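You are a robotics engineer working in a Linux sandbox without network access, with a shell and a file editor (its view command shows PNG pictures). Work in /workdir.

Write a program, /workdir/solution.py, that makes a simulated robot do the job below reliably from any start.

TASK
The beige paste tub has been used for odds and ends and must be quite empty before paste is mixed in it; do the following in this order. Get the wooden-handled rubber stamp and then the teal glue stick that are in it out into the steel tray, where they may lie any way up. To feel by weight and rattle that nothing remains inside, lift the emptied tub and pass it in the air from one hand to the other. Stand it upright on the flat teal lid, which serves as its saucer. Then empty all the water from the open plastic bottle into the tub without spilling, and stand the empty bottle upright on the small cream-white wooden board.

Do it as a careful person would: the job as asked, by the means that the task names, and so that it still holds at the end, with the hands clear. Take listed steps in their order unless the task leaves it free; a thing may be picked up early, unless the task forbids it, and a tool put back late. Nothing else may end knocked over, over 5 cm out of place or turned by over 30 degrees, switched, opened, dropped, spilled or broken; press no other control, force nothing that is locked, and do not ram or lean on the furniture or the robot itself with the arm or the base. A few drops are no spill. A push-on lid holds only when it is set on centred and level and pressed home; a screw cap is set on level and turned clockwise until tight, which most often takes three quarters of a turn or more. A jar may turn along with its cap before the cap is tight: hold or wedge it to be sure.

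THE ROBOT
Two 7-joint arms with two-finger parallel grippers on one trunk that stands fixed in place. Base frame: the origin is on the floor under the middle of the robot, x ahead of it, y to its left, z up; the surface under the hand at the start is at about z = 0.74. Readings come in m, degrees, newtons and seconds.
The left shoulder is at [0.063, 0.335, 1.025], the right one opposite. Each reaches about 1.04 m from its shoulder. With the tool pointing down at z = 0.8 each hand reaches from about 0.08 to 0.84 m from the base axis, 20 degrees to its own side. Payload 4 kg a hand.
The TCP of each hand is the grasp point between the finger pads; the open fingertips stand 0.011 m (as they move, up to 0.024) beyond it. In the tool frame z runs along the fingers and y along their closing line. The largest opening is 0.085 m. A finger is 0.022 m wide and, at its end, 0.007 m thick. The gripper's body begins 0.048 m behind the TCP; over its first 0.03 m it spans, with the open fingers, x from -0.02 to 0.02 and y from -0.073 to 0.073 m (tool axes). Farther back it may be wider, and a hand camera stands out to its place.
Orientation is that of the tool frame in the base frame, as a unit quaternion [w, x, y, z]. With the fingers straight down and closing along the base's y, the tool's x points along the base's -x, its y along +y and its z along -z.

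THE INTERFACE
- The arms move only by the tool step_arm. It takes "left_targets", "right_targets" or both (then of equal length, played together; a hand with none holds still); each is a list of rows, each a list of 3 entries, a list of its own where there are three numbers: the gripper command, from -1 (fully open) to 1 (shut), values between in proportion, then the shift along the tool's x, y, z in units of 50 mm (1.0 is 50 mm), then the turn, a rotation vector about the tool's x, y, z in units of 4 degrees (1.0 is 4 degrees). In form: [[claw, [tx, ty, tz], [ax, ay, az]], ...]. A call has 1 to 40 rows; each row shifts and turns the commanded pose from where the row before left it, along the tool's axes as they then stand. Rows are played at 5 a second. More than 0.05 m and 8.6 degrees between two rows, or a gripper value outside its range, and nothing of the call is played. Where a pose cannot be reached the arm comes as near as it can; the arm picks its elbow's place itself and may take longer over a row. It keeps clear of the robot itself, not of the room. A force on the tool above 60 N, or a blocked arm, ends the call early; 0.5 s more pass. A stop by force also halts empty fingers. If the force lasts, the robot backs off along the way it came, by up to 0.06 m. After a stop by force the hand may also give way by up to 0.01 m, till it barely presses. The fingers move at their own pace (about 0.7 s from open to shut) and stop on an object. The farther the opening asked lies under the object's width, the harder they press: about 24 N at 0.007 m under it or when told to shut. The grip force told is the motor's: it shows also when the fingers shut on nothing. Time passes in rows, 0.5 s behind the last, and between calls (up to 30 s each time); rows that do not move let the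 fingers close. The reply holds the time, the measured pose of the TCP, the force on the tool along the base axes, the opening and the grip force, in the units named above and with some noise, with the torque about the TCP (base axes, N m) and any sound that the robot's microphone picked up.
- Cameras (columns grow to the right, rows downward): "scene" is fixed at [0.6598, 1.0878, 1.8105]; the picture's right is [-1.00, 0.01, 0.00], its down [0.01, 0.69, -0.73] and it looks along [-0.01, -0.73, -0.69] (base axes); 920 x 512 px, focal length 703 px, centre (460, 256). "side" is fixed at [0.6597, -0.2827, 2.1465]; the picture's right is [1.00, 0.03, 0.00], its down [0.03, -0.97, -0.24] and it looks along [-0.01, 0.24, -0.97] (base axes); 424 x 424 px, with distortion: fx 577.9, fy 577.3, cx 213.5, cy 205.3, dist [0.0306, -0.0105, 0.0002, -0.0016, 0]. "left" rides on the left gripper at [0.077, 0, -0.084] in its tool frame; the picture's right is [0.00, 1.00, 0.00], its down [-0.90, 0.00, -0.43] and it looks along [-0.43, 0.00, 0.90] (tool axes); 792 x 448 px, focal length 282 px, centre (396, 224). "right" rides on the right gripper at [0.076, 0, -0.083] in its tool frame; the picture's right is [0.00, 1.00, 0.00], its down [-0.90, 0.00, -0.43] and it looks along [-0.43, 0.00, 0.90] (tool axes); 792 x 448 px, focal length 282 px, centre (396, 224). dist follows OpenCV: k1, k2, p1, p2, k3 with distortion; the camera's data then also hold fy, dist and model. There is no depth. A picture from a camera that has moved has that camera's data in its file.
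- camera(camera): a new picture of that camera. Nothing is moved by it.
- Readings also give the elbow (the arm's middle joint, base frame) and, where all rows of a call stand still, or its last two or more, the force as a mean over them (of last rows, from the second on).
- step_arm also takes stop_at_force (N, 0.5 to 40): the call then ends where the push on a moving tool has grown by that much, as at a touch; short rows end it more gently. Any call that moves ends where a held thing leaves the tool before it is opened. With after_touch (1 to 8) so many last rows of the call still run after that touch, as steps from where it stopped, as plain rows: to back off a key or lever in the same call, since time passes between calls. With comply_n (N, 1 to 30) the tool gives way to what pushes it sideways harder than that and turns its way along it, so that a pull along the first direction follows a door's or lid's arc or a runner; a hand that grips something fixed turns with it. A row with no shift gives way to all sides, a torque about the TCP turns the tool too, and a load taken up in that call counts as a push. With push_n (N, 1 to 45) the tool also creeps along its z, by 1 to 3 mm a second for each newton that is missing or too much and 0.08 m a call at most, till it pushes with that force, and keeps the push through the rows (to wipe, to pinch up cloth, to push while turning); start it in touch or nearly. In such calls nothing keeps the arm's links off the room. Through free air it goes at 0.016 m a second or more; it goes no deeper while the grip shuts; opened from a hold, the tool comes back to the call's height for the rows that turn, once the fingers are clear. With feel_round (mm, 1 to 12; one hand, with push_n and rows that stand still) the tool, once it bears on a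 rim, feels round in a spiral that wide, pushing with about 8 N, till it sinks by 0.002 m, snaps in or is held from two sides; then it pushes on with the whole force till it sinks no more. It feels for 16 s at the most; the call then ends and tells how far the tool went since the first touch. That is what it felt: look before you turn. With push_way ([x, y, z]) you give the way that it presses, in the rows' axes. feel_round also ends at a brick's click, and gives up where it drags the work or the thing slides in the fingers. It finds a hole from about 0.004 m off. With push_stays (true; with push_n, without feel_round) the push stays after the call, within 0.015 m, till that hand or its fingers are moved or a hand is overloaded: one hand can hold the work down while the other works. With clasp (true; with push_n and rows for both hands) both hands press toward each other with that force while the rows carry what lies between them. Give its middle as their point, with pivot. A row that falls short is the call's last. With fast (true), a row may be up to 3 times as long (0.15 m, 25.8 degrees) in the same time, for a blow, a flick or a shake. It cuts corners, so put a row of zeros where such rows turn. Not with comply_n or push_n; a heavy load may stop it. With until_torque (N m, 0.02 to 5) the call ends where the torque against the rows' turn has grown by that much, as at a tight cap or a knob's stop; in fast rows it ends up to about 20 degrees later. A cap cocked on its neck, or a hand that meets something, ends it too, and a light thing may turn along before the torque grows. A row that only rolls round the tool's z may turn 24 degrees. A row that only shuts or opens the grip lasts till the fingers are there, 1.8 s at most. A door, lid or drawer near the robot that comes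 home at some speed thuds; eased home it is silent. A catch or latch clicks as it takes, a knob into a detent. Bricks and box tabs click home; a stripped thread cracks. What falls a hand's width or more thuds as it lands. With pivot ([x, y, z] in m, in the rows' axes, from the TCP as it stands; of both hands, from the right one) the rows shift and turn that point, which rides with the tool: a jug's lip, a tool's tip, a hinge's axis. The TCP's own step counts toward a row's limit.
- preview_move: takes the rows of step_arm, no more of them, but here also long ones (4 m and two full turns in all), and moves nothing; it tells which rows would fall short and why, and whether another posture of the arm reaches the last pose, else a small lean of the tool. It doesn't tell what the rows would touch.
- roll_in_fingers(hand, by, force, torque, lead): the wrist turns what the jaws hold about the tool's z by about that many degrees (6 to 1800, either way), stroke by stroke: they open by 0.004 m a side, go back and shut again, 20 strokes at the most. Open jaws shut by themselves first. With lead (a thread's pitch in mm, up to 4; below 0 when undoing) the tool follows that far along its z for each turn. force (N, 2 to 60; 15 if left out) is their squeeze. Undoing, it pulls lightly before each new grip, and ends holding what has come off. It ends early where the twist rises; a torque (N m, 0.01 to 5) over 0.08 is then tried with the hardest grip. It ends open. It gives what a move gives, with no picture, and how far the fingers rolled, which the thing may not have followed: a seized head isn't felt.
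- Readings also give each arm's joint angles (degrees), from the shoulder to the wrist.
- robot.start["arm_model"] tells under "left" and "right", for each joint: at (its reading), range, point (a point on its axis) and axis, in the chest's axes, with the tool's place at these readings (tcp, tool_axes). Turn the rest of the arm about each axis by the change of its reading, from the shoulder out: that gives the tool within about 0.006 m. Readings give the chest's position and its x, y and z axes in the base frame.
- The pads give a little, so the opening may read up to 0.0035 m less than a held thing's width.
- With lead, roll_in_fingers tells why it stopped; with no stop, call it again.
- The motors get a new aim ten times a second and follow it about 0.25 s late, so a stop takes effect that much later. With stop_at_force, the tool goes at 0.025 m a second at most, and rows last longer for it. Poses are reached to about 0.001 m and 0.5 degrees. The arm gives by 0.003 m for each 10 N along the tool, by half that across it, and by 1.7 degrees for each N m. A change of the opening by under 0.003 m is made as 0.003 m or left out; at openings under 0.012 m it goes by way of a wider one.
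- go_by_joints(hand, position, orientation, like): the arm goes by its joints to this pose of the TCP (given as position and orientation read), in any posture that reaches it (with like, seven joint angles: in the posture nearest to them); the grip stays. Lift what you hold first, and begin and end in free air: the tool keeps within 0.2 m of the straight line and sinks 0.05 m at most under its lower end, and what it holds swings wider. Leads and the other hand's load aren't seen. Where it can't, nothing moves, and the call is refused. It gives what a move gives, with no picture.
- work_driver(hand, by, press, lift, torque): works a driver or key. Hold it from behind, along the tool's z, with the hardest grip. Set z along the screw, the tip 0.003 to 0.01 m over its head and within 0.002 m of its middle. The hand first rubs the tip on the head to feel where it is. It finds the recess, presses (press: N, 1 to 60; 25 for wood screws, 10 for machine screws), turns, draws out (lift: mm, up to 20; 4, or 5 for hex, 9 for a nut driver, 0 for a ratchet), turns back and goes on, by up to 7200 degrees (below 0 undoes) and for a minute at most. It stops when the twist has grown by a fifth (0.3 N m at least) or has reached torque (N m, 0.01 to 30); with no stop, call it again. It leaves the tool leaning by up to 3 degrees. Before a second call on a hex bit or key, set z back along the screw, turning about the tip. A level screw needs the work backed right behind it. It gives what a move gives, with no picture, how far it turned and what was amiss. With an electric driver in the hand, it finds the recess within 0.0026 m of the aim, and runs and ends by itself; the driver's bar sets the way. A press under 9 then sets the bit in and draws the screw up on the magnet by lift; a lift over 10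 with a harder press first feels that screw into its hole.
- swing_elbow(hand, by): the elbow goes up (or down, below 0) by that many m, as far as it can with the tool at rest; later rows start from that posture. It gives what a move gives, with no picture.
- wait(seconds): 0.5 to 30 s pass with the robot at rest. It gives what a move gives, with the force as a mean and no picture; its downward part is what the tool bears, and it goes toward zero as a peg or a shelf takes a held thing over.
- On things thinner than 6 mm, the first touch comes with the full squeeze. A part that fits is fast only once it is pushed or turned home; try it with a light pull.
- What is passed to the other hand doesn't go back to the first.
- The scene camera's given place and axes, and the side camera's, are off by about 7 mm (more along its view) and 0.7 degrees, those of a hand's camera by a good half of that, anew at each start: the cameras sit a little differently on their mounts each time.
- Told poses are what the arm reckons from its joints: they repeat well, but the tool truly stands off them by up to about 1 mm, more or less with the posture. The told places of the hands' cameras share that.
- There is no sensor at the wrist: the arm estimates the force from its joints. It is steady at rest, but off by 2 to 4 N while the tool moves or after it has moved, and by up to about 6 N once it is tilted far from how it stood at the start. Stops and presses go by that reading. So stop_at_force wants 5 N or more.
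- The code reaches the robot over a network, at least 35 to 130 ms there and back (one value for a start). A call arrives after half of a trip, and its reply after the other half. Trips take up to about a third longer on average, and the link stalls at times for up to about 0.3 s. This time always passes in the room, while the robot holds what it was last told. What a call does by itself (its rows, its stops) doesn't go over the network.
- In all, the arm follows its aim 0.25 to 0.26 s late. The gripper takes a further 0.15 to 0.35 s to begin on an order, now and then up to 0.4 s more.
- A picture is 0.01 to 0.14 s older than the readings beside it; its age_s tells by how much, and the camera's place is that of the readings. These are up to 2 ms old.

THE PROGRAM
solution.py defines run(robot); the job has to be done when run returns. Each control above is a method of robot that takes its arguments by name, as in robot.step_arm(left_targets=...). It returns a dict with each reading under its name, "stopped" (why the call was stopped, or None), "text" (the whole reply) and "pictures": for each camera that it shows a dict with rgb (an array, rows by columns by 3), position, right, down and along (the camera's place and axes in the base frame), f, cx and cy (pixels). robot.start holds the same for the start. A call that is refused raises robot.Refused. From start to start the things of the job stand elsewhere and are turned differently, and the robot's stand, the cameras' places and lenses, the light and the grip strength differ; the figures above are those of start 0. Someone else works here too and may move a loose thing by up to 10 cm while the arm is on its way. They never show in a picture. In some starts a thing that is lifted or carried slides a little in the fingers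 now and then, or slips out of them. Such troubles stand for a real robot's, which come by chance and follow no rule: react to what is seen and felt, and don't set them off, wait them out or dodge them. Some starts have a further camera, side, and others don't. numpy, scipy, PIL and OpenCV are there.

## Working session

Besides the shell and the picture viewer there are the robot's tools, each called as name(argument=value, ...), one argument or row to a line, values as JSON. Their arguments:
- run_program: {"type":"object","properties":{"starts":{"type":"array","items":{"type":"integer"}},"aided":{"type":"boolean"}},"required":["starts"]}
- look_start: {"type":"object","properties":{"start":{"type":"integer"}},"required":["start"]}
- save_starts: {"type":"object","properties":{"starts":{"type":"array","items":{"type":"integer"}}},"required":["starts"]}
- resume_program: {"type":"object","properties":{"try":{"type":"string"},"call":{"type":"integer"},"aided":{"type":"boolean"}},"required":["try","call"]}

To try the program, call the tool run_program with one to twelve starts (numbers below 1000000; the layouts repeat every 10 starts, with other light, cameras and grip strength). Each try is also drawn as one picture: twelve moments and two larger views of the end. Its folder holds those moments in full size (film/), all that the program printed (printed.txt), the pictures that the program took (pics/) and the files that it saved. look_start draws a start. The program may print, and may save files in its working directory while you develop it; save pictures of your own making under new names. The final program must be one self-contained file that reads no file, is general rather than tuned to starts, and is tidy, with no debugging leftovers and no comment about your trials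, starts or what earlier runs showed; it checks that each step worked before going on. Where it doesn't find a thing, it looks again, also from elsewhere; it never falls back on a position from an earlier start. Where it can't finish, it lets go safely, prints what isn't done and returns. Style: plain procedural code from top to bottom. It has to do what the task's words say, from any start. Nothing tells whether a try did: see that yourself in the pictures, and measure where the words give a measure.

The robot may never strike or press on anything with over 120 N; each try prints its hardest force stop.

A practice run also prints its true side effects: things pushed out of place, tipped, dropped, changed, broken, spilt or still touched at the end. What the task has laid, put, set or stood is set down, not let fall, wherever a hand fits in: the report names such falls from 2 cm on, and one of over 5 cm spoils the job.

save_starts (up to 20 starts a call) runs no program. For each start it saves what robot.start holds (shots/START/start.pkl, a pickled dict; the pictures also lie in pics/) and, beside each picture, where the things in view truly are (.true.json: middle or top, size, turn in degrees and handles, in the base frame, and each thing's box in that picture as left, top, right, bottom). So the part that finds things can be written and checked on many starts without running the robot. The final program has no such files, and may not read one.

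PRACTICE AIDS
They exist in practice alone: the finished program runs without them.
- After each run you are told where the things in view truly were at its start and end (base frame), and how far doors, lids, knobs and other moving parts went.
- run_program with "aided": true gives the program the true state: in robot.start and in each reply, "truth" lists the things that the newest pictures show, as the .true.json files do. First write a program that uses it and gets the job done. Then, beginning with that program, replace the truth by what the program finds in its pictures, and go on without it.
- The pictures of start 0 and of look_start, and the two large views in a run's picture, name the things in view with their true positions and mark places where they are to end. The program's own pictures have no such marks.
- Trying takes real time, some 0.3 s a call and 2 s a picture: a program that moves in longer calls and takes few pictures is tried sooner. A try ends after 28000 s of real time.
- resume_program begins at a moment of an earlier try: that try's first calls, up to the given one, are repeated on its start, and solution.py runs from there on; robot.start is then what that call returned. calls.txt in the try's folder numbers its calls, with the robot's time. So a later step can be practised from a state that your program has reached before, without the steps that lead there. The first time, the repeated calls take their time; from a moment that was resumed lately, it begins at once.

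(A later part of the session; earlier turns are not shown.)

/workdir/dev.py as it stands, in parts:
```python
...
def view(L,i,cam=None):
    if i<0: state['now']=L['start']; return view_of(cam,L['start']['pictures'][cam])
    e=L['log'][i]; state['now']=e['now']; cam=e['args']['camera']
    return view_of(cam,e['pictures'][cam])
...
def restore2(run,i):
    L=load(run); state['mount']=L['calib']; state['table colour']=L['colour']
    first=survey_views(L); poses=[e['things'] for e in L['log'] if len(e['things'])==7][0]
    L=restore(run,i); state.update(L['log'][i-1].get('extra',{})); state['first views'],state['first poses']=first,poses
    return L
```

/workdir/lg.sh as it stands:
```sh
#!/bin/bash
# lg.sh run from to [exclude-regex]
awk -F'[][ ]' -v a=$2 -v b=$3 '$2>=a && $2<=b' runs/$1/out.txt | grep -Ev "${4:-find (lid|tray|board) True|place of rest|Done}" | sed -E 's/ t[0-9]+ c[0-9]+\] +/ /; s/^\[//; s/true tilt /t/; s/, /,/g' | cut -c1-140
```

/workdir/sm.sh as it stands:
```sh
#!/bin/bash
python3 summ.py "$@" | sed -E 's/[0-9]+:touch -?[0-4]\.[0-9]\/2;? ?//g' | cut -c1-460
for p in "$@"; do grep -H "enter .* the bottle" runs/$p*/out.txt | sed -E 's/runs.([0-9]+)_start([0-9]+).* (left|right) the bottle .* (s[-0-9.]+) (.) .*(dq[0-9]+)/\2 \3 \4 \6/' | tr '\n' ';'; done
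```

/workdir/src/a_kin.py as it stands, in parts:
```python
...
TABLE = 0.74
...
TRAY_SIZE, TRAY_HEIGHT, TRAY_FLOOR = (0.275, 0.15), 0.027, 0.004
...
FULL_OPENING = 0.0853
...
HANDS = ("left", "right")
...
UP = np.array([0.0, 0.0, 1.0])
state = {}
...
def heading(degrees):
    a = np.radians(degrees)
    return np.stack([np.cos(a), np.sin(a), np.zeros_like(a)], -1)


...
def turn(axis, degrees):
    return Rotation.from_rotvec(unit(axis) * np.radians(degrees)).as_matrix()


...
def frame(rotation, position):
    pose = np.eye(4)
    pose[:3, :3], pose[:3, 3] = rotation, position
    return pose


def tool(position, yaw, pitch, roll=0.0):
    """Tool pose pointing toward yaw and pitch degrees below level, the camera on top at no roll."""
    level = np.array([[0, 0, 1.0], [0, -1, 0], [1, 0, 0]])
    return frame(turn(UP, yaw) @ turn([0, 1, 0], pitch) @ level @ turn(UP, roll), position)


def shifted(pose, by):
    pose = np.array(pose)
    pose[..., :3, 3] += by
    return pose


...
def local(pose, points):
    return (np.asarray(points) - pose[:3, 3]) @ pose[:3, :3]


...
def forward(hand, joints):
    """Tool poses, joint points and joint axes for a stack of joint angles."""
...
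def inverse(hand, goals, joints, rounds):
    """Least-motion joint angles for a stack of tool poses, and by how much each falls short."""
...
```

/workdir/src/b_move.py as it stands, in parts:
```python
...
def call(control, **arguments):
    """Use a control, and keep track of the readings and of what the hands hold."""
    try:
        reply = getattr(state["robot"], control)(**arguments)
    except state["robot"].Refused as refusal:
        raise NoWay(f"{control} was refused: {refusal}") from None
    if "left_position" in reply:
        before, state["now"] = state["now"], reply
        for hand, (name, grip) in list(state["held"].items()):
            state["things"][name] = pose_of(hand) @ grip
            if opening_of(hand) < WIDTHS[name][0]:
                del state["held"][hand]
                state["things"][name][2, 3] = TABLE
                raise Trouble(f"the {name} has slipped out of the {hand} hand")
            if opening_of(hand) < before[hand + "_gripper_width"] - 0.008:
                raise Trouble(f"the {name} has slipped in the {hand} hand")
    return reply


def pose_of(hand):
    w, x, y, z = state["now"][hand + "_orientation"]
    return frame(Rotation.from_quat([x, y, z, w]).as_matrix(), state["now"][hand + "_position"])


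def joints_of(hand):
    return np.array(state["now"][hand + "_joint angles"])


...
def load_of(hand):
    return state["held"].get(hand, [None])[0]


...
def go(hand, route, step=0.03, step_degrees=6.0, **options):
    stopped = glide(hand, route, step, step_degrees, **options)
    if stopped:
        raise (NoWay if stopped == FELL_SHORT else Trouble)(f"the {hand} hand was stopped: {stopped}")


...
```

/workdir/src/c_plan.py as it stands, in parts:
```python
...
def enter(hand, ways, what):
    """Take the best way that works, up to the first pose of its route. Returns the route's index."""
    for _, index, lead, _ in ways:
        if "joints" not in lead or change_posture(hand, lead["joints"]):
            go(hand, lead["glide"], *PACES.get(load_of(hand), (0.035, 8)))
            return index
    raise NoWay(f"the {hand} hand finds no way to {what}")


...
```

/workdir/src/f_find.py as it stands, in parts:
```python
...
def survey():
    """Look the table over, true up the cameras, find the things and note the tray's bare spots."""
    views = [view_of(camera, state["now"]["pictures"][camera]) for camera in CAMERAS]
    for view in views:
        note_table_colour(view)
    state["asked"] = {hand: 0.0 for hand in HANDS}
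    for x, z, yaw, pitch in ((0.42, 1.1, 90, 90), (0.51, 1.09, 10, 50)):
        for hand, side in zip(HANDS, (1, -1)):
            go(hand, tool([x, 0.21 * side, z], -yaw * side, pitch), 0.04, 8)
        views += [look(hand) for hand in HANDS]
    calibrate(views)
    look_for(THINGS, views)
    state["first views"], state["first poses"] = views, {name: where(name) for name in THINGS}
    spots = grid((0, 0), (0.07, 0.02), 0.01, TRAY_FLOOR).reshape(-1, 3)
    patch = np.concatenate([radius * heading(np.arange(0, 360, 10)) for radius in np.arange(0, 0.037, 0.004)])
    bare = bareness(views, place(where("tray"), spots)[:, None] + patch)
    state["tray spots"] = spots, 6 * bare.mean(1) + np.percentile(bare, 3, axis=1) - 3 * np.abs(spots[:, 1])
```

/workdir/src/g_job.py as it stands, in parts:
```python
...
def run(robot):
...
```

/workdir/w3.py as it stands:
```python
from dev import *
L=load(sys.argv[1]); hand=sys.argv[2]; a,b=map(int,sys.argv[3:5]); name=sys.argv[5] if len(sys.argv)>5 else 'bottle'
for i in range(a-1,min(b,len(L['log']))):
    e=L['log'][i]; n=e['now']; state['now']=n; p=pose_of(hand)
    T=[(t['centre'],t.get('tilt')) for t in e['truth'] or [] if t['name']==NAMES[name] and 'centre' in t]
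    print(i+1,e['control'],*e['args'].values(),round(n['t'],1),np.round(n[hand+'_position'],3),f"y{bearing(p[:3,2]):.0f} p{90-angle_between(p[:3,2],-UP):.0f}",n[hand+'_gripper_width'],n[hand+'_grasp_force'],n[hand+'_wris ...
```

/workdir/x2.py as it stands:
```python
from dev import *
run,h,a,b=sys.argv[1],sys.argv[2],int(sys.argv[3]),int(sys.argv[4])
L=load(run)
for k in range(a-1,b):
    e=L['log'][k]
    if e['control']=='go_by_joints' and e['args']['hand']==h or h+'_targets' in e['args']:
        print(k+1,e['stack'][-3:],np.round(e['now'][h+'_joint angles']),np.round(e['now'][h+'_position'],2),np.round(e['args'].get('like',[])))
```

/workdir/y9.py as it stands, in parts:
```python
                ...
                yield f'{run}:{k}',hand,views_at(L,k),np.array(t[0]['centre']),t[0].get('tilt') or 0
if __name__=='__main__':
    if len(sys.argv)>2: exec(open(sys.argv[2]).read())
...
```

run_program(
  starts=[158,102,160,161,163,165],
)

```text
start 158: the program ran to its end; ended at 504 s after 242 calls; force stops 0; side effects: none; picture: runs/031_start158/film.png
truly, at the start (base frame, m): rubber stamp middle [0.659, -0.098, 0.791], turned -142.0 degrees; steel tray top [0.501, 0.183, 0.744], turned -166.0 degrees; glue stick middle [0.619, -0.13, 0.808], turned -139.0 degrees; paste tub middle [0.647, -0.106, 0.778], turned -140.0 degrees; tub lid middle [0.491, -0.171, 0.746], turned 80.0 degrees; water bottle middle [0.722, -0.306, 0.846], turned -38.0 degrees; primed board middle [0.808, 0.098, 0.744], turned 54.0 degrees; steel tray middle [0.501, 0.183, 0.753], turned -166.0 degrees; pot sharpener middle [0.568, 0.196, 0.76], turned -135.0 degrees; ruler middle [0.646, 0.244, 0.764], turned -112.0 degrees
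truly, at the end (base frame, m): rubber stamp middle [0.447, 0.166, 0.783], turned -103.0 degrees; steel tray top [0.501, 0.183, 0.744], turned -166.0 degrees; glue stick middle [0.503, 0.206, 0.792], turned -34.0 degrees; paste tub middle [0.492, -0.172, 0.791], turned -29.0 degrees; tub lid middle [0.491, -0.171, 0.746], turned 80.0 degrees; water bottle middle [0.806, 0.098, 0.855], turned -51.0 degrees; primed board middle [0.808, 0.098, 0.744], turned 54.0 degrees; sponge middle [0.446, -0.488, 0.756]; paper ball middle [0.544, -0.402, 0.757]; paper ball middle [0.418, -0.587, 0.755]; practice sheet middle [0.629, -0.53, 0.74], its own corners [[0.651, -0.403, 0.74], [0.502, -0.551, 0.74], [0.607, -0.656, 0.74], [0.755, -0.508, 0.74]], 100% lying open; ruler middle [0.646, 0.244, 0.764], turned -112.0 degrees; shavings drawer middle [0.521, -0.745, 0.763], slid to 0.0 (shut 0.0, open 0.046); pot sharpener middle [0.568, 0.196, 0.76], turned -135.0 degrees; lid middle [0.771, -0.389, 0.746], turned -135.0 degrees
truly, parts that move: shavings drawer slides from 0 (shut) to 46 (open) mm: 0 at the start, 0 to 0 on the way, 0 at the end; sharpener crank turns from 0 (shut) to 360 (open) degrees: 0 at the start, 0 to 0 on the way, 0 at the end
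138 STOPPED stopped in row 6 (right hand): the held thing left the tool; the commanded pose is now the measured one
138 Trying again, as the bottle has slipped in the right hand.

start 102: the program ran to its end; ended at 428 s after 213 calls; force stops 0; side effects: none; picture: runs/031_start102/film.png
truly, at the start (base frame, m): rubber stamp middle [0.694, -0.063, 0.791], turned -142.0 degrees; steel tray top [0.536, 0.218, 0.744], turned -166.0 degrees; glue stick middle [0.654, -0.095, 0.808], turned -139.0 degrees; paste tub middle [0.682, -0.071, 0.778], turned -140.0 degrees; tub lid middle [0.501, -0.102, 0.746], turned 33.0 degrees; water bottle middle [0.677, -0.263, 0.846], turned 96.0 degrees; primed board middle [0.952, 0.233, 0.744], turned -142.0 degrees; steel tray middle [0.536, 0.218, 0.753], turned -166.0 degrees; pot sharpener middle [0.603, 0.232, 0.76], turned -135.0 degrees; ruler middle [0.681, 0.28, 0.764], turned -112.0 degrees
truly, at the end (base frame, m): rubber stamp middle [0.476, 0.198, 0.783], turned -98.0 degrees; steel tray top [0.536, 0.218, 0.744], turned -166.0 degrees; glue stick middle [0.533, 0.225, 0.792], turned -110.0 degrees; paste tub middle [0.501, -0.101, 0.791], turned -71.0 degrees; tub lid middle [0.501, -0.102, 0.746], turned 33.0 degrees; water bottle middle [0.953, 0.235, 0.854], turned 152.0 degrees; primed board middle [0.952, 0.233, 0.744], turned -142.0 degrees; sponge middle [0.481, -0.452, 0.756]; paper ball middle [0.453, -0.551, 0.755]; paper ball middle [0.579, -0.367, 0.757]; practice sheet middle [0.664, -0.494, 0.74], its own corners [[0.686, -0.368, 0.74], [0.538, -0.516, 0.74], [0.642, -0.621, 0.74], [0.791, -0.472, 0.74]], 100% lying open; ruler middle [0.681, 0.28, 0.764],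 turned -112.0 degrees; pot sharpener middle [0.603, 0.232, 0.76], turned -135.0 degrees; steel tray middle [0.536, 0.218, 0.753], turned -166.0 degrees
truly, parts that move: sharpener crank turns from 0 (shut) to 360 (open) degrees: 0 at the start, 0 to 0 on the way, 0 at the end; shavings drawer slides from 0 (shut) to 46 (open) mm: 0 at the start, 0 to 0 on the way, 0 at the end
175 STOPPED stopped in row 30 (left hand): the held thing left the tool; the commanded pose is now the measured one
175 Trying again, as the bottle has slipped in the left hand.

start 160: the program ran to its end; ended at 393 s after 201 calls; force stops 0; side effects: none; picture: runs/031_start160/film.png
truly, at the start (base frame, m): rubber stamp middle [0.623, -0.063, 0.791], turned -142.0 degrees; steel tray top [0.466, 0.218, 0.744], turned -166.0 degrees; glue stick middle [0.583, -0.095, 0.808], turned -139.0 degrees; paste tub middle [0.611, -0.071, 0.778], turned -140.0 degrees; tub lid middle [0.424, -0.108, 0.746], turned -142.0 degrees; water bottle middle [0.66, -0.219, 0.846], turned -131.0 degrees; primed board middle [0.958, 0.234, 0.744], turned -169.0 degrees; steel tray middle [0.466, 0.218, 0.753], turned -166.0 degrees; pot sharpener middle [0.532, 0.231, 0.76], turned -135.0 degrees; ruler middle [0.611, 0.28, 0.764], turned -112.0 degrees; paper ball middle [0.509, -0.367, 0.757]
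truly, at the end (base frame, m): rubber stamp middle [0.411, 0.199, 0.783], turned -84.0 degrees; steel tray top [0.466, 0.218, 0.744], turned -166.0 degrees; glue stick middle [0.471, 0.241, 0.792], turned -94.0 degrees; paste tub middle [0.424, -0.11, 0.791], turned -100.0 degrees; tub lid middle [0.424, -0.108, 0.746], turned -142.0 degrees; water bottle middle [0.956, 0.233, 0.854], turned -92.0 degrees; primed board middle [0.958, 0.234, 0.744], turned -169.0 degrees; sponge middle [0.41, -0.453, 0.756]; paper ball middle [0.509, -0.367, 0.757]; practice sheet middle [0.593, -0.494, 0.74], its own corners [[0.615, -0.368, 0.74], [0.467, -0.516, 0.74], [0.571, -0.621, 0.74], [0.72, -0.472, 0.74]], 100% lying open; paper ball middle [0.383, -0.551, 0.755]; ruler middle [0.611, 0.28, 0.764], turned -112.0 degrees; shavings drawer middle [0.485, -0.71, 0.763], slid to 0.0 (shut 0.0, open 0.046); pot sharpener middle [0.532, 0.231, 0.76], turned -135.0 degrees; sharpener crank middle [0.443, -0.759, 0.801], turned to 0.0 degrees (shut 0.0, open 360.0); 2B pencil middle [0.728, -0.545, 0.744], turned -131.0 degrees
truly, parts that move: shavings drawer slides from 0 (shut) to 46 (open) mm: 0 at the start, 0 to 0 on the way, 0 at the end; sharpener crank turns from 0 (shut) to 360 (open) degrees: 0 at the start, 0 to 0 on the way, 0 at the end

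start 161: the program ran to its end; ended at 383 s after 205 calls; force stops 0; side effects: none; picture: runs/031_start161/film.png
truly, at the start (base frame, m): rubber stamp middle [0.623, -0.063, 0.791], turned -142.0 degrees; steel tray top [0.466, 0.218, 0.744], turned -166.0 degrees; glue stick middle [0.583, -0.095, 0.808], turned -139.0 degrees; paste tub middle [0.611, -0.071, 0.778], turned -140.0 degrees; tub lid middle [0.448, -0.133, 0.746], turned -5.0 degrees; water bottle middle [0.528, -0.288, 0.846], turned 46.0 degrees; primed board middle [0.88, 0.132, 0.744], turned 29.0 degrees; paper ball middle [0.509, -0.367, 0.757]; sponge middle [0.41, -0.452, 0.756]
truly, at the end (base frame, m): rubber stamp middle [0.408, 0.2, 0.783], turned -84.0 degrees; steel tray top [0.466, 0.218, 0.744], turned -166.0 degrees; glue stick middle [0.46, 0.239, 0.792], turned -35.0 degrees; paste tub middle [0.449, -0.133, 0.791], turned -29.0 degrees; tub lid middle [0.448, -0.133, 0.746], turned -5.0 degrees; water bottle middle [0.88, 0.132, 0.855], turned 25.0 degrees; primed board middle [0.88, 0.132, 0.744], turned 29.0 degrees; sponge middle [0.41, -0.452, 0.756]; paper ball middle [0.509, -0.367, 0.757]; practice sheet middle [0.593, -0.494, 0.74], its own corners [[0.615, -0.368, 0.74], [0.467, -0.516, 0.74], [0.571, -0.621, 0.74], [0.72, -0.472, 0.74]], 100% lying open; paper ball middle [0.383, -0.551, 0.755]; ruler middle [0.611, 0.28, 0.764], turned -112.0 degrees; pot sharpener middle [0.532, 0.232, 0.76], turned -135.0 degrees; shavings drawer middle [0.485, -0.71, 0.763], slid to 0.0 (shut 0.0, open 0.046); sharpener crank middle [0.443, -0.759, 0.801], turned to 0.0 degrees (shut 0.0, open 360.0); 2B pencil middle [0.728, -0.544, 0.744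], turned -131.0 degrees
truly, parts that move: shavings drawer slides from 0 (shut) to 46 (open) mm: 0 at the start, 0 to 0 on the way, 0 at the end; sharpener crank turns from 0 (shut) to 360 (open) degrees: 0 at the start, 0 to 0 on the way, 0 at the end

start 163: the program ran to its end; ended at 403 s after 209 calls; force stops 0; side effects: none; picture: runs/031_start163/film.png
truly, at the start (base frame, m): rubber stamp middle [0.623, -0.063, 0.791], turned -142.0 degrees; steel tray top [0.466, 0.218, 0.744], turned -166.0 degrees; glue stick middle [0.583, -0.095, 0.808], turned -139.0 degrees; paste tub middle [0.611, -0.071, 0.778], turned -140.0 degrees; tub lid middle [0.475, -0.147, 0.746], turned 146.0 degrees; water bottle middle [0.619, -0.253, 0.846], turned -138.0 degrees; primed board middle [0.873, 0.148, 0.744], turned -50.0 degrees; paper ball middle [0.509, -0.367, 0.757]; sponge middle [0.41, -0.453, 0.756]
truly, at the end (base frame, m): rubber stamp middle [0.408, 0.199, 0.783], turned -86.0 degrees; steel tray top [0.466, 0.218, 0.744], turned -166.0 degrees; glue stick middle [0.461, 0.237, 0.792], turned -94.0 degrees; paste tub middle [0.474, -0.145, 0.791], turned -119.0 degrees; tub lid middle [0.475, -0.147, 0.746], turned 146.0 degrees; water bottle middle [0.874, 0.147, 0.855], turned 172.0 degrees; primed board middle [0.873, 0.148, 0.744], turned -50.0 degrees; sponge middle [0.41, -0.453, 0.756]; paper ball middle [0.509, -0.367, 0.757]; practice sheet middle [0.593, -0.494, 0.74], its own corners [[0.615, -0.368, 0.74], [0.467, -0.516, 0.74], [0.571, -0.621, 0.74], [0.72, -0.472, 0.74]], 100% lying open; paper ball middle [0.383, -0.551, 0.755]; ruler middle [0.611, 0.28, 0.764], turned -112.0 degrees; pot sharpener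 middle [0.532, 0.231, 0.76], turned -135.0 degrees; shavings drawer middle [0.485, -0.71, 0.763], slid to 0.0 (shut 0.0, open 0.046); sharpener crank middle [0.443, -0.759, 0.801], turned to 0.0 degrees (shut 0.0, open 360.0); 2B pencil middle [0.728, -0.545, 0.744], turned -131.0 degrees
truly, parts that move: shavings drawer slides from 0 (shut) to 46 (open) mm: 0 at the start, 0 to 0 on the way, 0 at the end; sharpener crank turns from 0 (shut) to 360 (open) degrees: 0 at the start, 0 to 0 on the way, 0 at the end

start 165: the program ran to its end; ended at 398 s after 205 calls; force stops 0; side effects: none; picture: runs/031_start165/film.png
truly, at the start (base frame, m): rubber stamp middle [0.623, -0.063, 0.791], turned -142.0 degrees; steel tray top [0.466, 0.218, 0.744], turned -166.0 degrees; glue stick middle [0.583, -0.095, 0.808], turned -139.0 degrees; paste tub middle [0.611, -0.071, 0.778], turned -140.0 degrees; tub lid middle [0.325, -0.006, 0.746], turned 76.0 degrees; water bottle middle [0.585, -0.233, 0.846], turned -95.0 degrees; primed board middle [0.905, 0.136, 0.744], turned -33.0 degrees; paper ball middle [0.509, -0.367, 0.757]; sponge middle [0.41, -0.452, 0.756]
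truly, at the end (base frame, m): rubber stamp middle [0.4, 0.197, 0.783], turned -84.0 degrees; steel tray top [0.466, 0.218, 0.744], turned -166.0 degrees; glue stick middle [0.466, 0.215, 0.792], turned -94.0 degrees; paste tub middle [0.324, -0.004, 0.791], turned -115.0 degrees; tub lid middle [0.325, -0.006, 0.746], turned 76.0 degrees; water bottle middle [0.903, 0.135, 0.855], turned -75.0 degrees; primed board middle [0.905, 0.136, 0.744], turned -33.0 degrees; sponge middle [0.41, -0.452, 0.756]; paper ball middle [0.509, -0.367, 0.757]; practice sheet middle [0.593, -0.494, 0.74], its own corners [[0.615, -0.368, 0.74], [0.467, -0.516, 0.74], [0.571, -0.621, 0.74], [0.72, -0.472, 0.74]], 100% lying open; ruler middle [0.611, 0.28, 0.764], turned -112.0 degrees; shavings drawer middle [0.485, -0.71, 0.763], slid to 0.0 (shut 0.0, open 0.046); pot sharpener middle [0.532, 0.232, 0.76], turned -135.0 degrees; 2B pencil middle [0.728, -0.544, 0.744], turned -131.0 degrees; steel tray middle [0.466, 0.218, 0.753], turned -166.0 degrees; lid middle [0.735, -0.353, 0.746], turned -135.0 degrees
truly, parts that move: shavings drawer slides from 0 (shut) to 46 (open) mm: 0 at the start, 0 to 0 on the way, 0 at the end; sharpener crank turns from 0 (shut) to 360 (open) degrees: 0 at the start, 0 to 0 on the way, 0 at the end
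```

```bash
cd /workdir; ./sm.sh 031
```

```text
031_start102 rs rg rt lt lb | hbot.49 | 175:STOPPED stopped in row 30 (left hand): the held thing left the tool; the commanded pose is; 175:Trying again, as the bottle has slipped in the left hand.; 181:hbot slid 90mm 7d; 
031_start158 rs rg rt lt rb rb | fbot.40 hbot.44 | 138:STOPPED stopped in row 6 (right hand): the held thing left the tool; the commanded pose is; 138:Trying again, as the bottle has slipped in the right hand.; 144:hbot slid 78mm 1d; 182:a view s2.00 J; 
031_start160 rs rg rt lt lb | ftra.45 fbot.47 hbot.48 | 
031_start161 rs rg rt lt rb | hbot.48 | 33:its place of rest s0.77 J; 
031_start163 rs rg rt lt rb | fbot.46 fsta.47 hbot.48 | 33:its place of rest s0.77 J; 46:touch 5.3/6; 
031_start165 rs rg rt lt lb | fbot.32 hbot.36 | 33:its place of rest s0.77 J; 
102 left s2.97 dq20;158 right s2.98 dq14;158 right s2.98 dq14;160 left s2.97 dq19;161 right s2.92 dq23;163 right s2.87 dq20;165 left s2.90 dq23;
```

View /workdir/runs/031_start158/film.png

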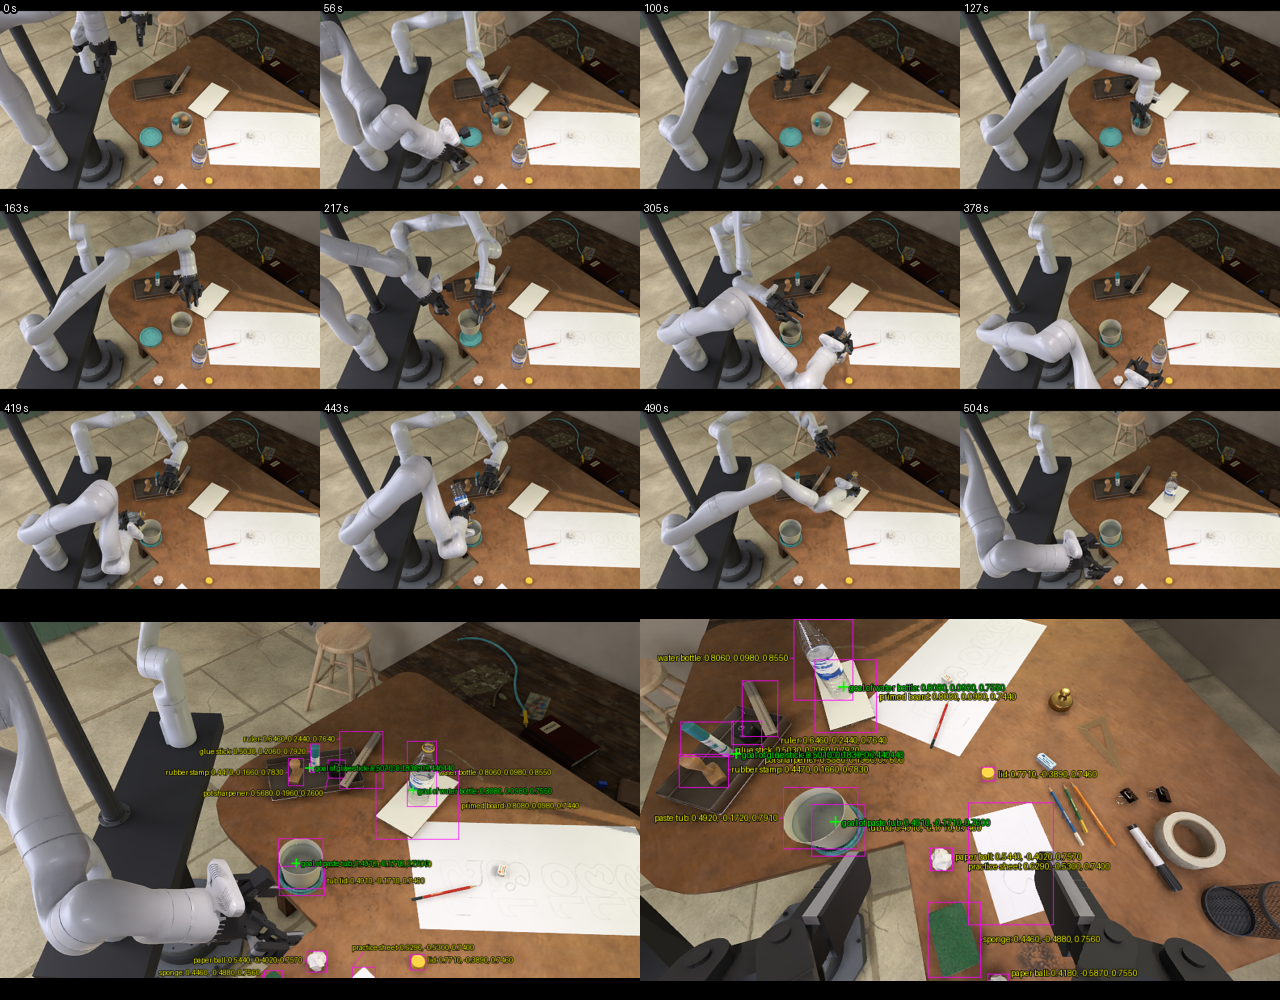

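```bash
cd /workdir; python3 w3.py 031_start158 right 131 166 | grep -v camera | cut -c1-120; ./lg.sh 031_start163 25 50 "Done|find"; python3 x2.py 031_start163 left 12 36
```

```text
133 step_arm 11 15 285.6 [ 0.723 -0.304  0.855] y60 p20 0.085 0.1 [0.1, -0.7, 1.6]
134 step_arm 1 287.4 [ 0.723 -0.305  0.856] y60 p20 0.0601 28.6 [0.1, -0.7, 1.5]
135 wait 0.5 288.5 [ 0.723 -0.305  0.856] y60 p20 0.0601 28.4 [0.1, -0.6, 1.5]
136 step_arm 4 289.9 [ 0.724 -0.305  0.866] y60 p20 0.0601 28.5 [1.0, 0.9, -4.9]
137 wait 0.5 291.0 [ 0.724 -0.305  0.865] y60 p20 0.0601 28.5 [1.1, 0.9, -4.9]
138 step_arm 6 292.8 [ 0.723 -0.303  0.935] y60 p20 0.0273 28.0 [1.3, 0.7, 0.2]
139 wait 0.5 293.9 [ 0.722 -0.303  0.935] y60 p20 0.0269 28.6 [1.1, 0.6, 0.2]
140 step_arm 5 295.5 [ 0.723 -0.303  0.99 ] y60 p20 0.0269 29.3 [0.9, 0.8, -5.4]
141 step_arm 25 304.2 [ 0.723 -0.303  0.99 ] y60 p20 0.0269 29.0 [-0.3, 2.4, -4.4]
145 step_arm 24 313.3 [ 0.723 -0.303  0.99 ] y60 p20 0.0269 29.3 [0.6, 3.2, -3.9]
149 wait 0.5 317.5 [ 0.723 -0.303  0.99 ] y60 p20 0.0269 28.8 [0.6, 3.1, -4.0]
150 step_arm 2 318.5 [ 0.726 -0.303  1.013] y60 p21 0.0269 28.7 [0.3, 1.5, -5.0]
151 wait 0.5 319.6 [ 0.725 -0.303  1.013] y60 p21 0.0269 29.0 [0.2, 1.4, -5.1]
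152 step_arm 5 321.2 [ 0.725 -0.302  0.958] y60 p21 0.0269 29.1 [1.3, 0.5, -2.6]
153 wait 0.5 322.3 [ 0.725 -0.302  0.958] y60 p21 0.0269 28.8 [1.5, 0.3, -2.9]
154 step_arm 21 5 326.1 [ 0.725 -0.302  0.935] y60 p21 0.0269 28.7 [0.4, -0.6, -1.8]
155 step_arm 1 327.6 [ 0.725 -0.302  0.935] y60 p21 0.0523 0.0 [0.5, -0.7, -0.2]
156 step_arm 7 329.8 [ 0.687 -0.366  0.964] y60 p21 0.0523 0.0 [2.3, 1.1, -0.7]
157 step_arm 8 332.8 [ 0.5   -0.47   1.098] y59 p40 0.0523 0.0 [1.4, 0.6, 0.8]
161 step_arm 1 363.8 [ 0.5   -0.47   1.098] y60 p40 0.085 0.0 [1.2, 0.3, 0.0]
162 step_arm 7 375.0 [ 0.673 -0.393  0.99 ] y60 p20 0.085 0.0 [0.3, 1.3, 0.4]
166 step_arm 6 377.8 [ 0.676 -0.385  0.886] y60 p20 0.085 0.2 [1.1, -0.3, 0.3]
33 enter left its place of rest n44 k1 s0.77 J [0.5,0.47,1.1] y-29 p40 dq0
35 enter right the tray n1278 k16 s0.88 1 [0.41,0.2,0.89] y118 p80 dq8
46 touch right 5.3mm calls 6
15 ['steady_tub', 'go', 'glide'] [  2.  62. -30. 116.  24. -52.  24.] [ 0.59 -0.05  0.84] []
16 ['touch_down', 'touch_down', 'glide'] [  2.  64. -30. 116.  25. -53.  24.] [ 0.59 -0.05  0.83] []
28 ['put_in_tray', 'withdraw', 'glide'] [ -6.  55. -31. 129.  28. -56.  24.] [0.55 0.01 0.88] []
29 ['enter', 'change_posture', 'glide'] [ -8.  45. -35. 130.  27. -48.  17.] [0.55 0.01 0.94] []
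30 ['change_posture', 'go', 'glide'] [-22.  28. -52. 122.  36. -25.  -3.] [0.55 0.01 1.07] []
31 ['enter', 'change_posture', 'go_by_joints'] [-104.   34.  -86.  106.  -10.   41.   64.] [0.5  0.47 1.1 ] [-104.   34.  -86.  106.  -10.   41.   64.]
32 ['change_posture', 'go', 'glide'] [-104.   34.  -86.  106.  -10.   42.   64.] [0.5  0.47 1.1 ] []
33 ['enter', 'go', 'glide'] [-104.   34.  -86.  106.  -10.   42.   64.] [0.5  0.47 1.1 ] []
```

```bash
cd /workdir; grep -l -i "class .*fake\|class Sim\|class Robot\|random layout\|uniform" *.py | tr '\n' ' '; wc -l u*.py w*.py x*.py | tr '\n' ' ' | tr -s ' '; ls shots | tr '\n' ' '
```

```text
u12.py u7.py y8.py  12 u1.py 9 u10.py 11 u11.py 16 u12.py 9 u2.py 14 u3.py 14 u4.py 22 u5.py 10 u6.py 14 u7.py 16 u8.py 21 u9.py 11 w1.py 9 w2.py 6 w3.py 6 w4.py 8 w5.py 20 w6.py 11 w7.py 10 w8.py 6 w9.py 16 x1.py 7 x2.py 278 total 0 1 10 11 12 13 14 15 16 17 18 19 2 3 4 5 6 7 8 9 
```

```bash
cd /workdir; cat > sim.py <<'E'
"""kinematic dry run of the planner on random layouts: sim.py from to [wide]"""
from dev import *
import time
L0=restore2('031_start160',9); START={k:v for k,v in L0['start'].items() if k!='pictures'}; BASE=dict(state['first poses']); SPOTS=state['tray spots']
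GRAB={'stamp':0.028,'glue':0.0235,'tub':0.0063,'bottle':0.06}
class Fake:
    class Refused(Exception): pass
    def __init__(s): s.start=START; s.q={h:np.array(START[h+'_joint angles'],float) for h in HANDS}; s.w={h:0.085 for h in HANDS}; s.n=0
    def reply(s):
        r={'stopped':None}
        for h in HANDS:
            p=forward(h,s.q[h][None])[0][0]; x,y,z,w=Rotation.from_matrix(p[:3,:3]).as_quat()
            r.update({h+'_position':p[:3,3],h+'_orientation':[w,x,y,z],h+'_joint angles':s.q[h].copy(),h+'_gripper_width':s.w[h]})
        return r
    def wait(s,seconds): return s.reply()
    def go_by_joints(s,hand,position,orientation,like=None):
        if like is None: raise s.Refused('no like')
        s.q[hand]=np.array(like); NOTES.append('J'); return s.reply()
    def step_arm(s,left_targets=None,right_targets=None,**o):
        h='left' if left_targets else 'right'; p=forward(h,s.q[h][None])[0][0]
        for c,t,a in left_targets or right_targets:
            p=p@frame(Rotation.from_rotvec(np.array(a)*4,degrees=True).as_matrix(),np.array(t)*0.05)
            s.q[h]=inverse(h,p[None],s.q[h][None],10)[0][0]
            w=(1-c)/2*FULL_OPENING
            if w>0.001: s.w[h]=w
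            elif s.w[h]>0.012 and not load_of(h) and TAKING: s.w[h]=GRAB[TAKING[0]]
            elif not load_of(h): s.w[h]=0
        return s.reply()
TAKING=[]; NOTES=[]
_take=take
def take(hand,name,route):
    TAKING.append(name); NOTES.append(hand[0]+name[0])
    try: _take(hand,name,route)
    finally: TAKING.clear()
_enter=enter
def enter(hand,ways,what):
    k=_enter(hand,ways,what); s=[w for w in ways if w[1]==k][0][0]
    if s<(1.5 if what=='the bottle' else 0.3 if what!='a view' else 1): NOTES.append(f'[{what} {s:.2f}]')
    return k
def touch_down(hand,expected): go(hand,expected,0.01)
def find(name,views,anywhere=False): return True
def check_hold(hand,views): return True
def look(c): return None
def survey():
    state["asked"]={h:0.0 for h in HANDS}
    for x, z, yaw, pitch in ((0.42, 1.1, 90, 90), (0.51, 1.09, 10, 50)):
        for hand, side in zip(HANDS, (1, -1)): go(hand, tool([x, 0.21 * side, z], -yaw * side, pitch), 0.04, 8)
    state['things'].update(LAY); state['tray spots']=SPOTS
_print=print
def print(*a):
    if not a[0].startswith('Done'): NOTES.append('{'+' '.join(a).replace('Trying again, as ','')+'}')
def layout(seed,wide):
    r=np.random.default_rng(seed)
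    while True:
        tub=np.array([r.uniform(0.605,0.69),r.uniform(-0.145,-0.065),TABLE]); d=tub-BASE['tub'][:3,3]
        T={n:shifted(p,d) for n,p in BASE.items()}; k=r.uniform(0,1)
        T['lid']=frame(np.eye(3),tub+[-0.12-0.19*k+r.uniform(-.015,.015),-0.095+0.18*k+r.uniform(-.015,.015),0])
        T['bottle']=frame(np.eye(3),tub+[r.uniform(-0.1,0.25),r.uniform(-0.28,-0.14),0])
        T['board']=frame(turn(UP,r.uniform(0,180)),tub+[r.uniform(0.15,0.36),r.uniform(0.19,0.35),0]); moved=''
        if wide:
            moved=r.choice(['tub','lid','bottle','board','tray']); by=r.uniform(0.05,0.1)*heading(np.float64(r.uniform(0,360)))
            for n in [moved]+(['stamp','glue'] if moved=='tub' else []): T[n]=shifted(T[n],by)
        P={n:T[n][:2,3] for n in T}; D=lambda a,b:np.linalg.norm(P[a]-P[b])
        intray=lambda n,m:(np.abs(local(T['tray'],T[n][:3,3])[:2])<np.array(TRAY_SIZE)/2+m).all()
        if D('tub','lid')>0.125 and D('bottle','lid')>0.11 and D('bottle','tub')>0.11 and D('board','tray')>0.27 and not intray('lid',0.06) and not intray('tub',0.06) and P['lid'][0]>0.29 and np.hypot(*P['board'])<1.07 and np.hypot(*P['bottle'])<1.0: return T,moved
if __name__=='__main__':
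  for seed in (range(int(sys.argv[1]),int(sys.argv[2])) if sys.argv[1][0]!='[' else eval(sys.argv[1])):
    LAY,moved=layout(seed,len(sys.argv)>3); NOTES.clear(); t=time.process_time(); run(Fake())
    _print(seed,moved,*[n[:2]+str(LAY[n][:2,3].round(2).tolist()).replace(' ','') for n in ('tub','lid','bottle','board')],' '.join(NOTES)[:400],f'{time.process_time()-t:.0f}s',flush=True)
E
export OMP_NUM_THREADS=1 OPENBLAS_NUM_THREADS=1; timeout 500 python3 sim.py 0 6 & timeout 500 python3 sim.py 6 12 w > o1.txt; wait; cat o1.txt
```

```text
Traceback (most recent call last):
  File "/workdir/sim.py", line 68, in <module>
    LAY,moved=layout(seed,len(sys.argv)>3); NOTES.clear(); t=time.process_time(); run(Fake())
                                                                                  ~~~^^^^^^^^
  File "all", line 1708, in run
  File "all", line 1676, in insist
  File "all", line 1701, in <lambda>
  File "all", line 1221, in survey
KeyError: 'pictures'
Traceback (most recent call last):
  File "/workdir/sim.py", line 68, in <module>
    LAY,moved=layout(seed,len(sys.argv)>3); NOTES.clear(); t=time.process_time(); run(Fake())
                                                                                  ~~~^^^^^^^^
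  File "all", line 1708, in run
  File "all", line 1676, in insist
  File "all", line 1701, in <lambda>
  File "all", line 1221, in survey
KeyError: 'pictures'
```

```bash
cd /workdir; sed -i "s/^from dev import \*/exec(open('dev.py').read())/" sim.py; export OMP_NUM_THREADS=1 OPENBLAS_NUM_THREADS=1; timeout 500 python3 sim.py 0 6 & timeout 500 python3 sim.py 6 12 w > o1.txt; wait; cat o1.txt
```

```text
0  tu[0.66,-0.12] li[0.52,-0.2] bo[0.88,-0.32] bo[0.92,0.22] rs rg rt J lt J rb [the board 0.24] 36s
1  tu[0.65,-0.07] li[0.51,-0.14] bo[0.7,-0.23] bo[0.91,0.13] rs rg rt lt lb 46s
2  tu[0.63,-0.12] li[0.34,-0.07] bo[0.78,-0.37] bo[0.83,0.17] rs rg rt lt J J rb 44s
3  tu[0.61,-0.13] li[0.34,-0.09] bo[0.66,-0.34] bo[0.92,0.08] rs rg rt lt J lb 45s
4  tu[0.69,-0.1] li[0.37,-0.02] bo[0.72,-0.27] bo[1.02,0.17] rs rg rt lt lb 43s
5  tu[0.67,-0.08] li[0.45,-0.1] bo[0.71,-0.3] bo[0.83,0.27] rs rg rt lt lb 46s
6 board tu[0.65,-0.12] li[0.46,-0.13] bo[0.77,-0.3] bo[1.04,0.1] rs rg rt J lt J [the bottle 1.17] lb 43s
7 tray tu[0.66,-0.07] li[0.38,-0.03] bo[0.86,-0.35] bo[0.98,0.19] rs rg J rt lt [the bottle -0.11] rb [the board -2.09] 36s
8 tray tu[0.63,-0.07] li[0.46,-0.09] bo[0.67,-0.28] bo[0.81,0.2] rs rg rt lt rb J 45s
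9 board tu[0.68,-0.12] li[0.45,-0.1] bo[0.9,-0.28] bo[0.89,0.14] rs rg rt J lt J rb 38s
10 lid tu[0.69,-0.13] li[0.34,-0.1] bo[0.63,-0.31] bo[0.93,0.21] rs rg rt J lt J lb 44s
11 tray tu[0.62,-0.11] li[0.37,-0.1] bo[0.84,-0.38] bo[0.97,0.18] rs rg rt lt J rb 34s
```

```bash
cd /workdir; export OMP_NUM_THREADS=1 OPENBLAS_NUM_THREADS=1; python3 sim.py 100 170 > s0.txt 2>&1 & python3 sim.py 200 270 w > s1.txt 2>&1; wait; echo done
```

```text
Still running in the background as job /tmp/bash_jobs.1000/b2d7249fbdeb (pid 25090).
```

```bash
cd /workdir; wc -l s0.txt s1.txt; grep -hE "\{|-[0-9]\.[0-9]+\] .*[0-9]s$" s0.txt s1.txt | grep -E "\{|\[the [a-z]+ -" | sed 's/rs rg //; s/ hand finds no way to/ NW/g' | cut -c1-300
```

```text
   70 s0.txt
   70 s1.txt
  140 total
101  tu[0.69,-0.12] li[0.42,-0.08] bo[0.91,-0.27] bo[1.04,0.11] rt lt [the bottle 0.10] rb [the board -1.89] J 34s
104  tu[0.68,-0.09] li[0.5,-0.15] bo[0.84,-0.27] bo[0.96,0.23] rt lt [the bottle 0.99] rb [the board -1.10] J 38s
120  tu[0.68,-0.14] li[0.51,-0.19] bo[0.77,-0.34] bo[1.03,0.15] rt J lt J [the bottle -1.02] rb {the right NW the board.} lb 52s
123  tu[0.66,-0.14] li[0.49,-0.21] bo[0.85,-0.29] bo[0.99,0.19] rt J lt J rb [the board -0.49] 40s
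131  tu[0.66,-0.1] li[0.43,-0.11] bo[0.9,-0.25] bo[0.94,0.23] rt lt [the bottle -1.02] rb {the right NW the board.} J [the bottle -2.02] rb {the right NW the board.} [the bottle -2.02] rb {the right NW the board.} [the bottle -2.02] rb {the right NW the board.} [the bottle -2.02] rb {the right NW th
153  tu[0.68,-0.1] li[0.55,-0.18] bo[0.92,-0.33] bo[1.03,0.09] rt lt [the bottle -1.04] rb {the right NW the board.} [the bottle -2.02] rb {the right NW the board.} [the bottle -2.02] rb {the right NW the board.} [the bottle -2.02] rb {the right NW the board.} [the bottle -2.02] rb {the right NW the
157  tu[0.63,-0.08] li[0.42,-0.11] bo[0.84,-0.35] bo[0.96,0.22] rt lt [the bottle -1.01] rb {the right NW the board.} J [the bottle -2.01] rb {the right NW the board.} [the bottle -2.01] rb {the right NW the board.} J [the bottle -2.01] rb {the right NW the board.} [the bottle -2.01] rb {the right N
201 lid tu[0.69,-0.1] li[0.52,-0.04] bo[0.77,-0.36] bo[1.03,0.24] rt lt [the bottle -1.05] rb J {the right NW the board.} lb 55s
203 tray tu[0.67,-0.12] li[0.53,-0.2] bo[0.87,-0.31] bo[0.97,0.21] rt J lt J [the bottle 0.23] rb [the board -1.77] 32s
210 bottle tu[0.67,-0.09] li[0.47,-0.13] bo[0.85,-0.36] bo[0.99,0.2] rt lt [the bottle -0.18] rb [the board -2.07] J 29s
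212 tray tu[0.65,-0.13] li[0.38,-0.07] bo[0.69,-0.27] bo[0.87,0.13] rt lt {the left NW the bottle.} rb 59s
217 tub tu[0.73,-0.15] li[0.42,-0.06] bo[0.9,-0.27] bo[1.02,0.1] rt J lt [the bottle -1.04] rb {the right NW the board.} [the bottle -2.02] rb {the right NW the board.} [the bottle -2.02] rb {the right NW the board.} [the bottle -2.02] rb {the right NW the board.} [the bottle -2.02] rb {the right NW
240 bottle tu[0.66,-0.14] li[0.49,-0.2] bo[0.64,-0.42] bo[0.99,0.11] rt J lt J rb [the board -0.13] 39s
250 board tu[0.62,-0.09] li[0.48,-0.19] bo[0.81,-0.35] bo[0.98,0.16] rt lt J [the bottle -0.06] rb [the board -2.02] J 30s
269 board tu[0.63,-0.11] li[0.48,-0.17] bo[0.83,-0.36] bo[0.96,0.21] rt J lt J J [the bottle 0.00] rb [the board -2.10] 32s
```

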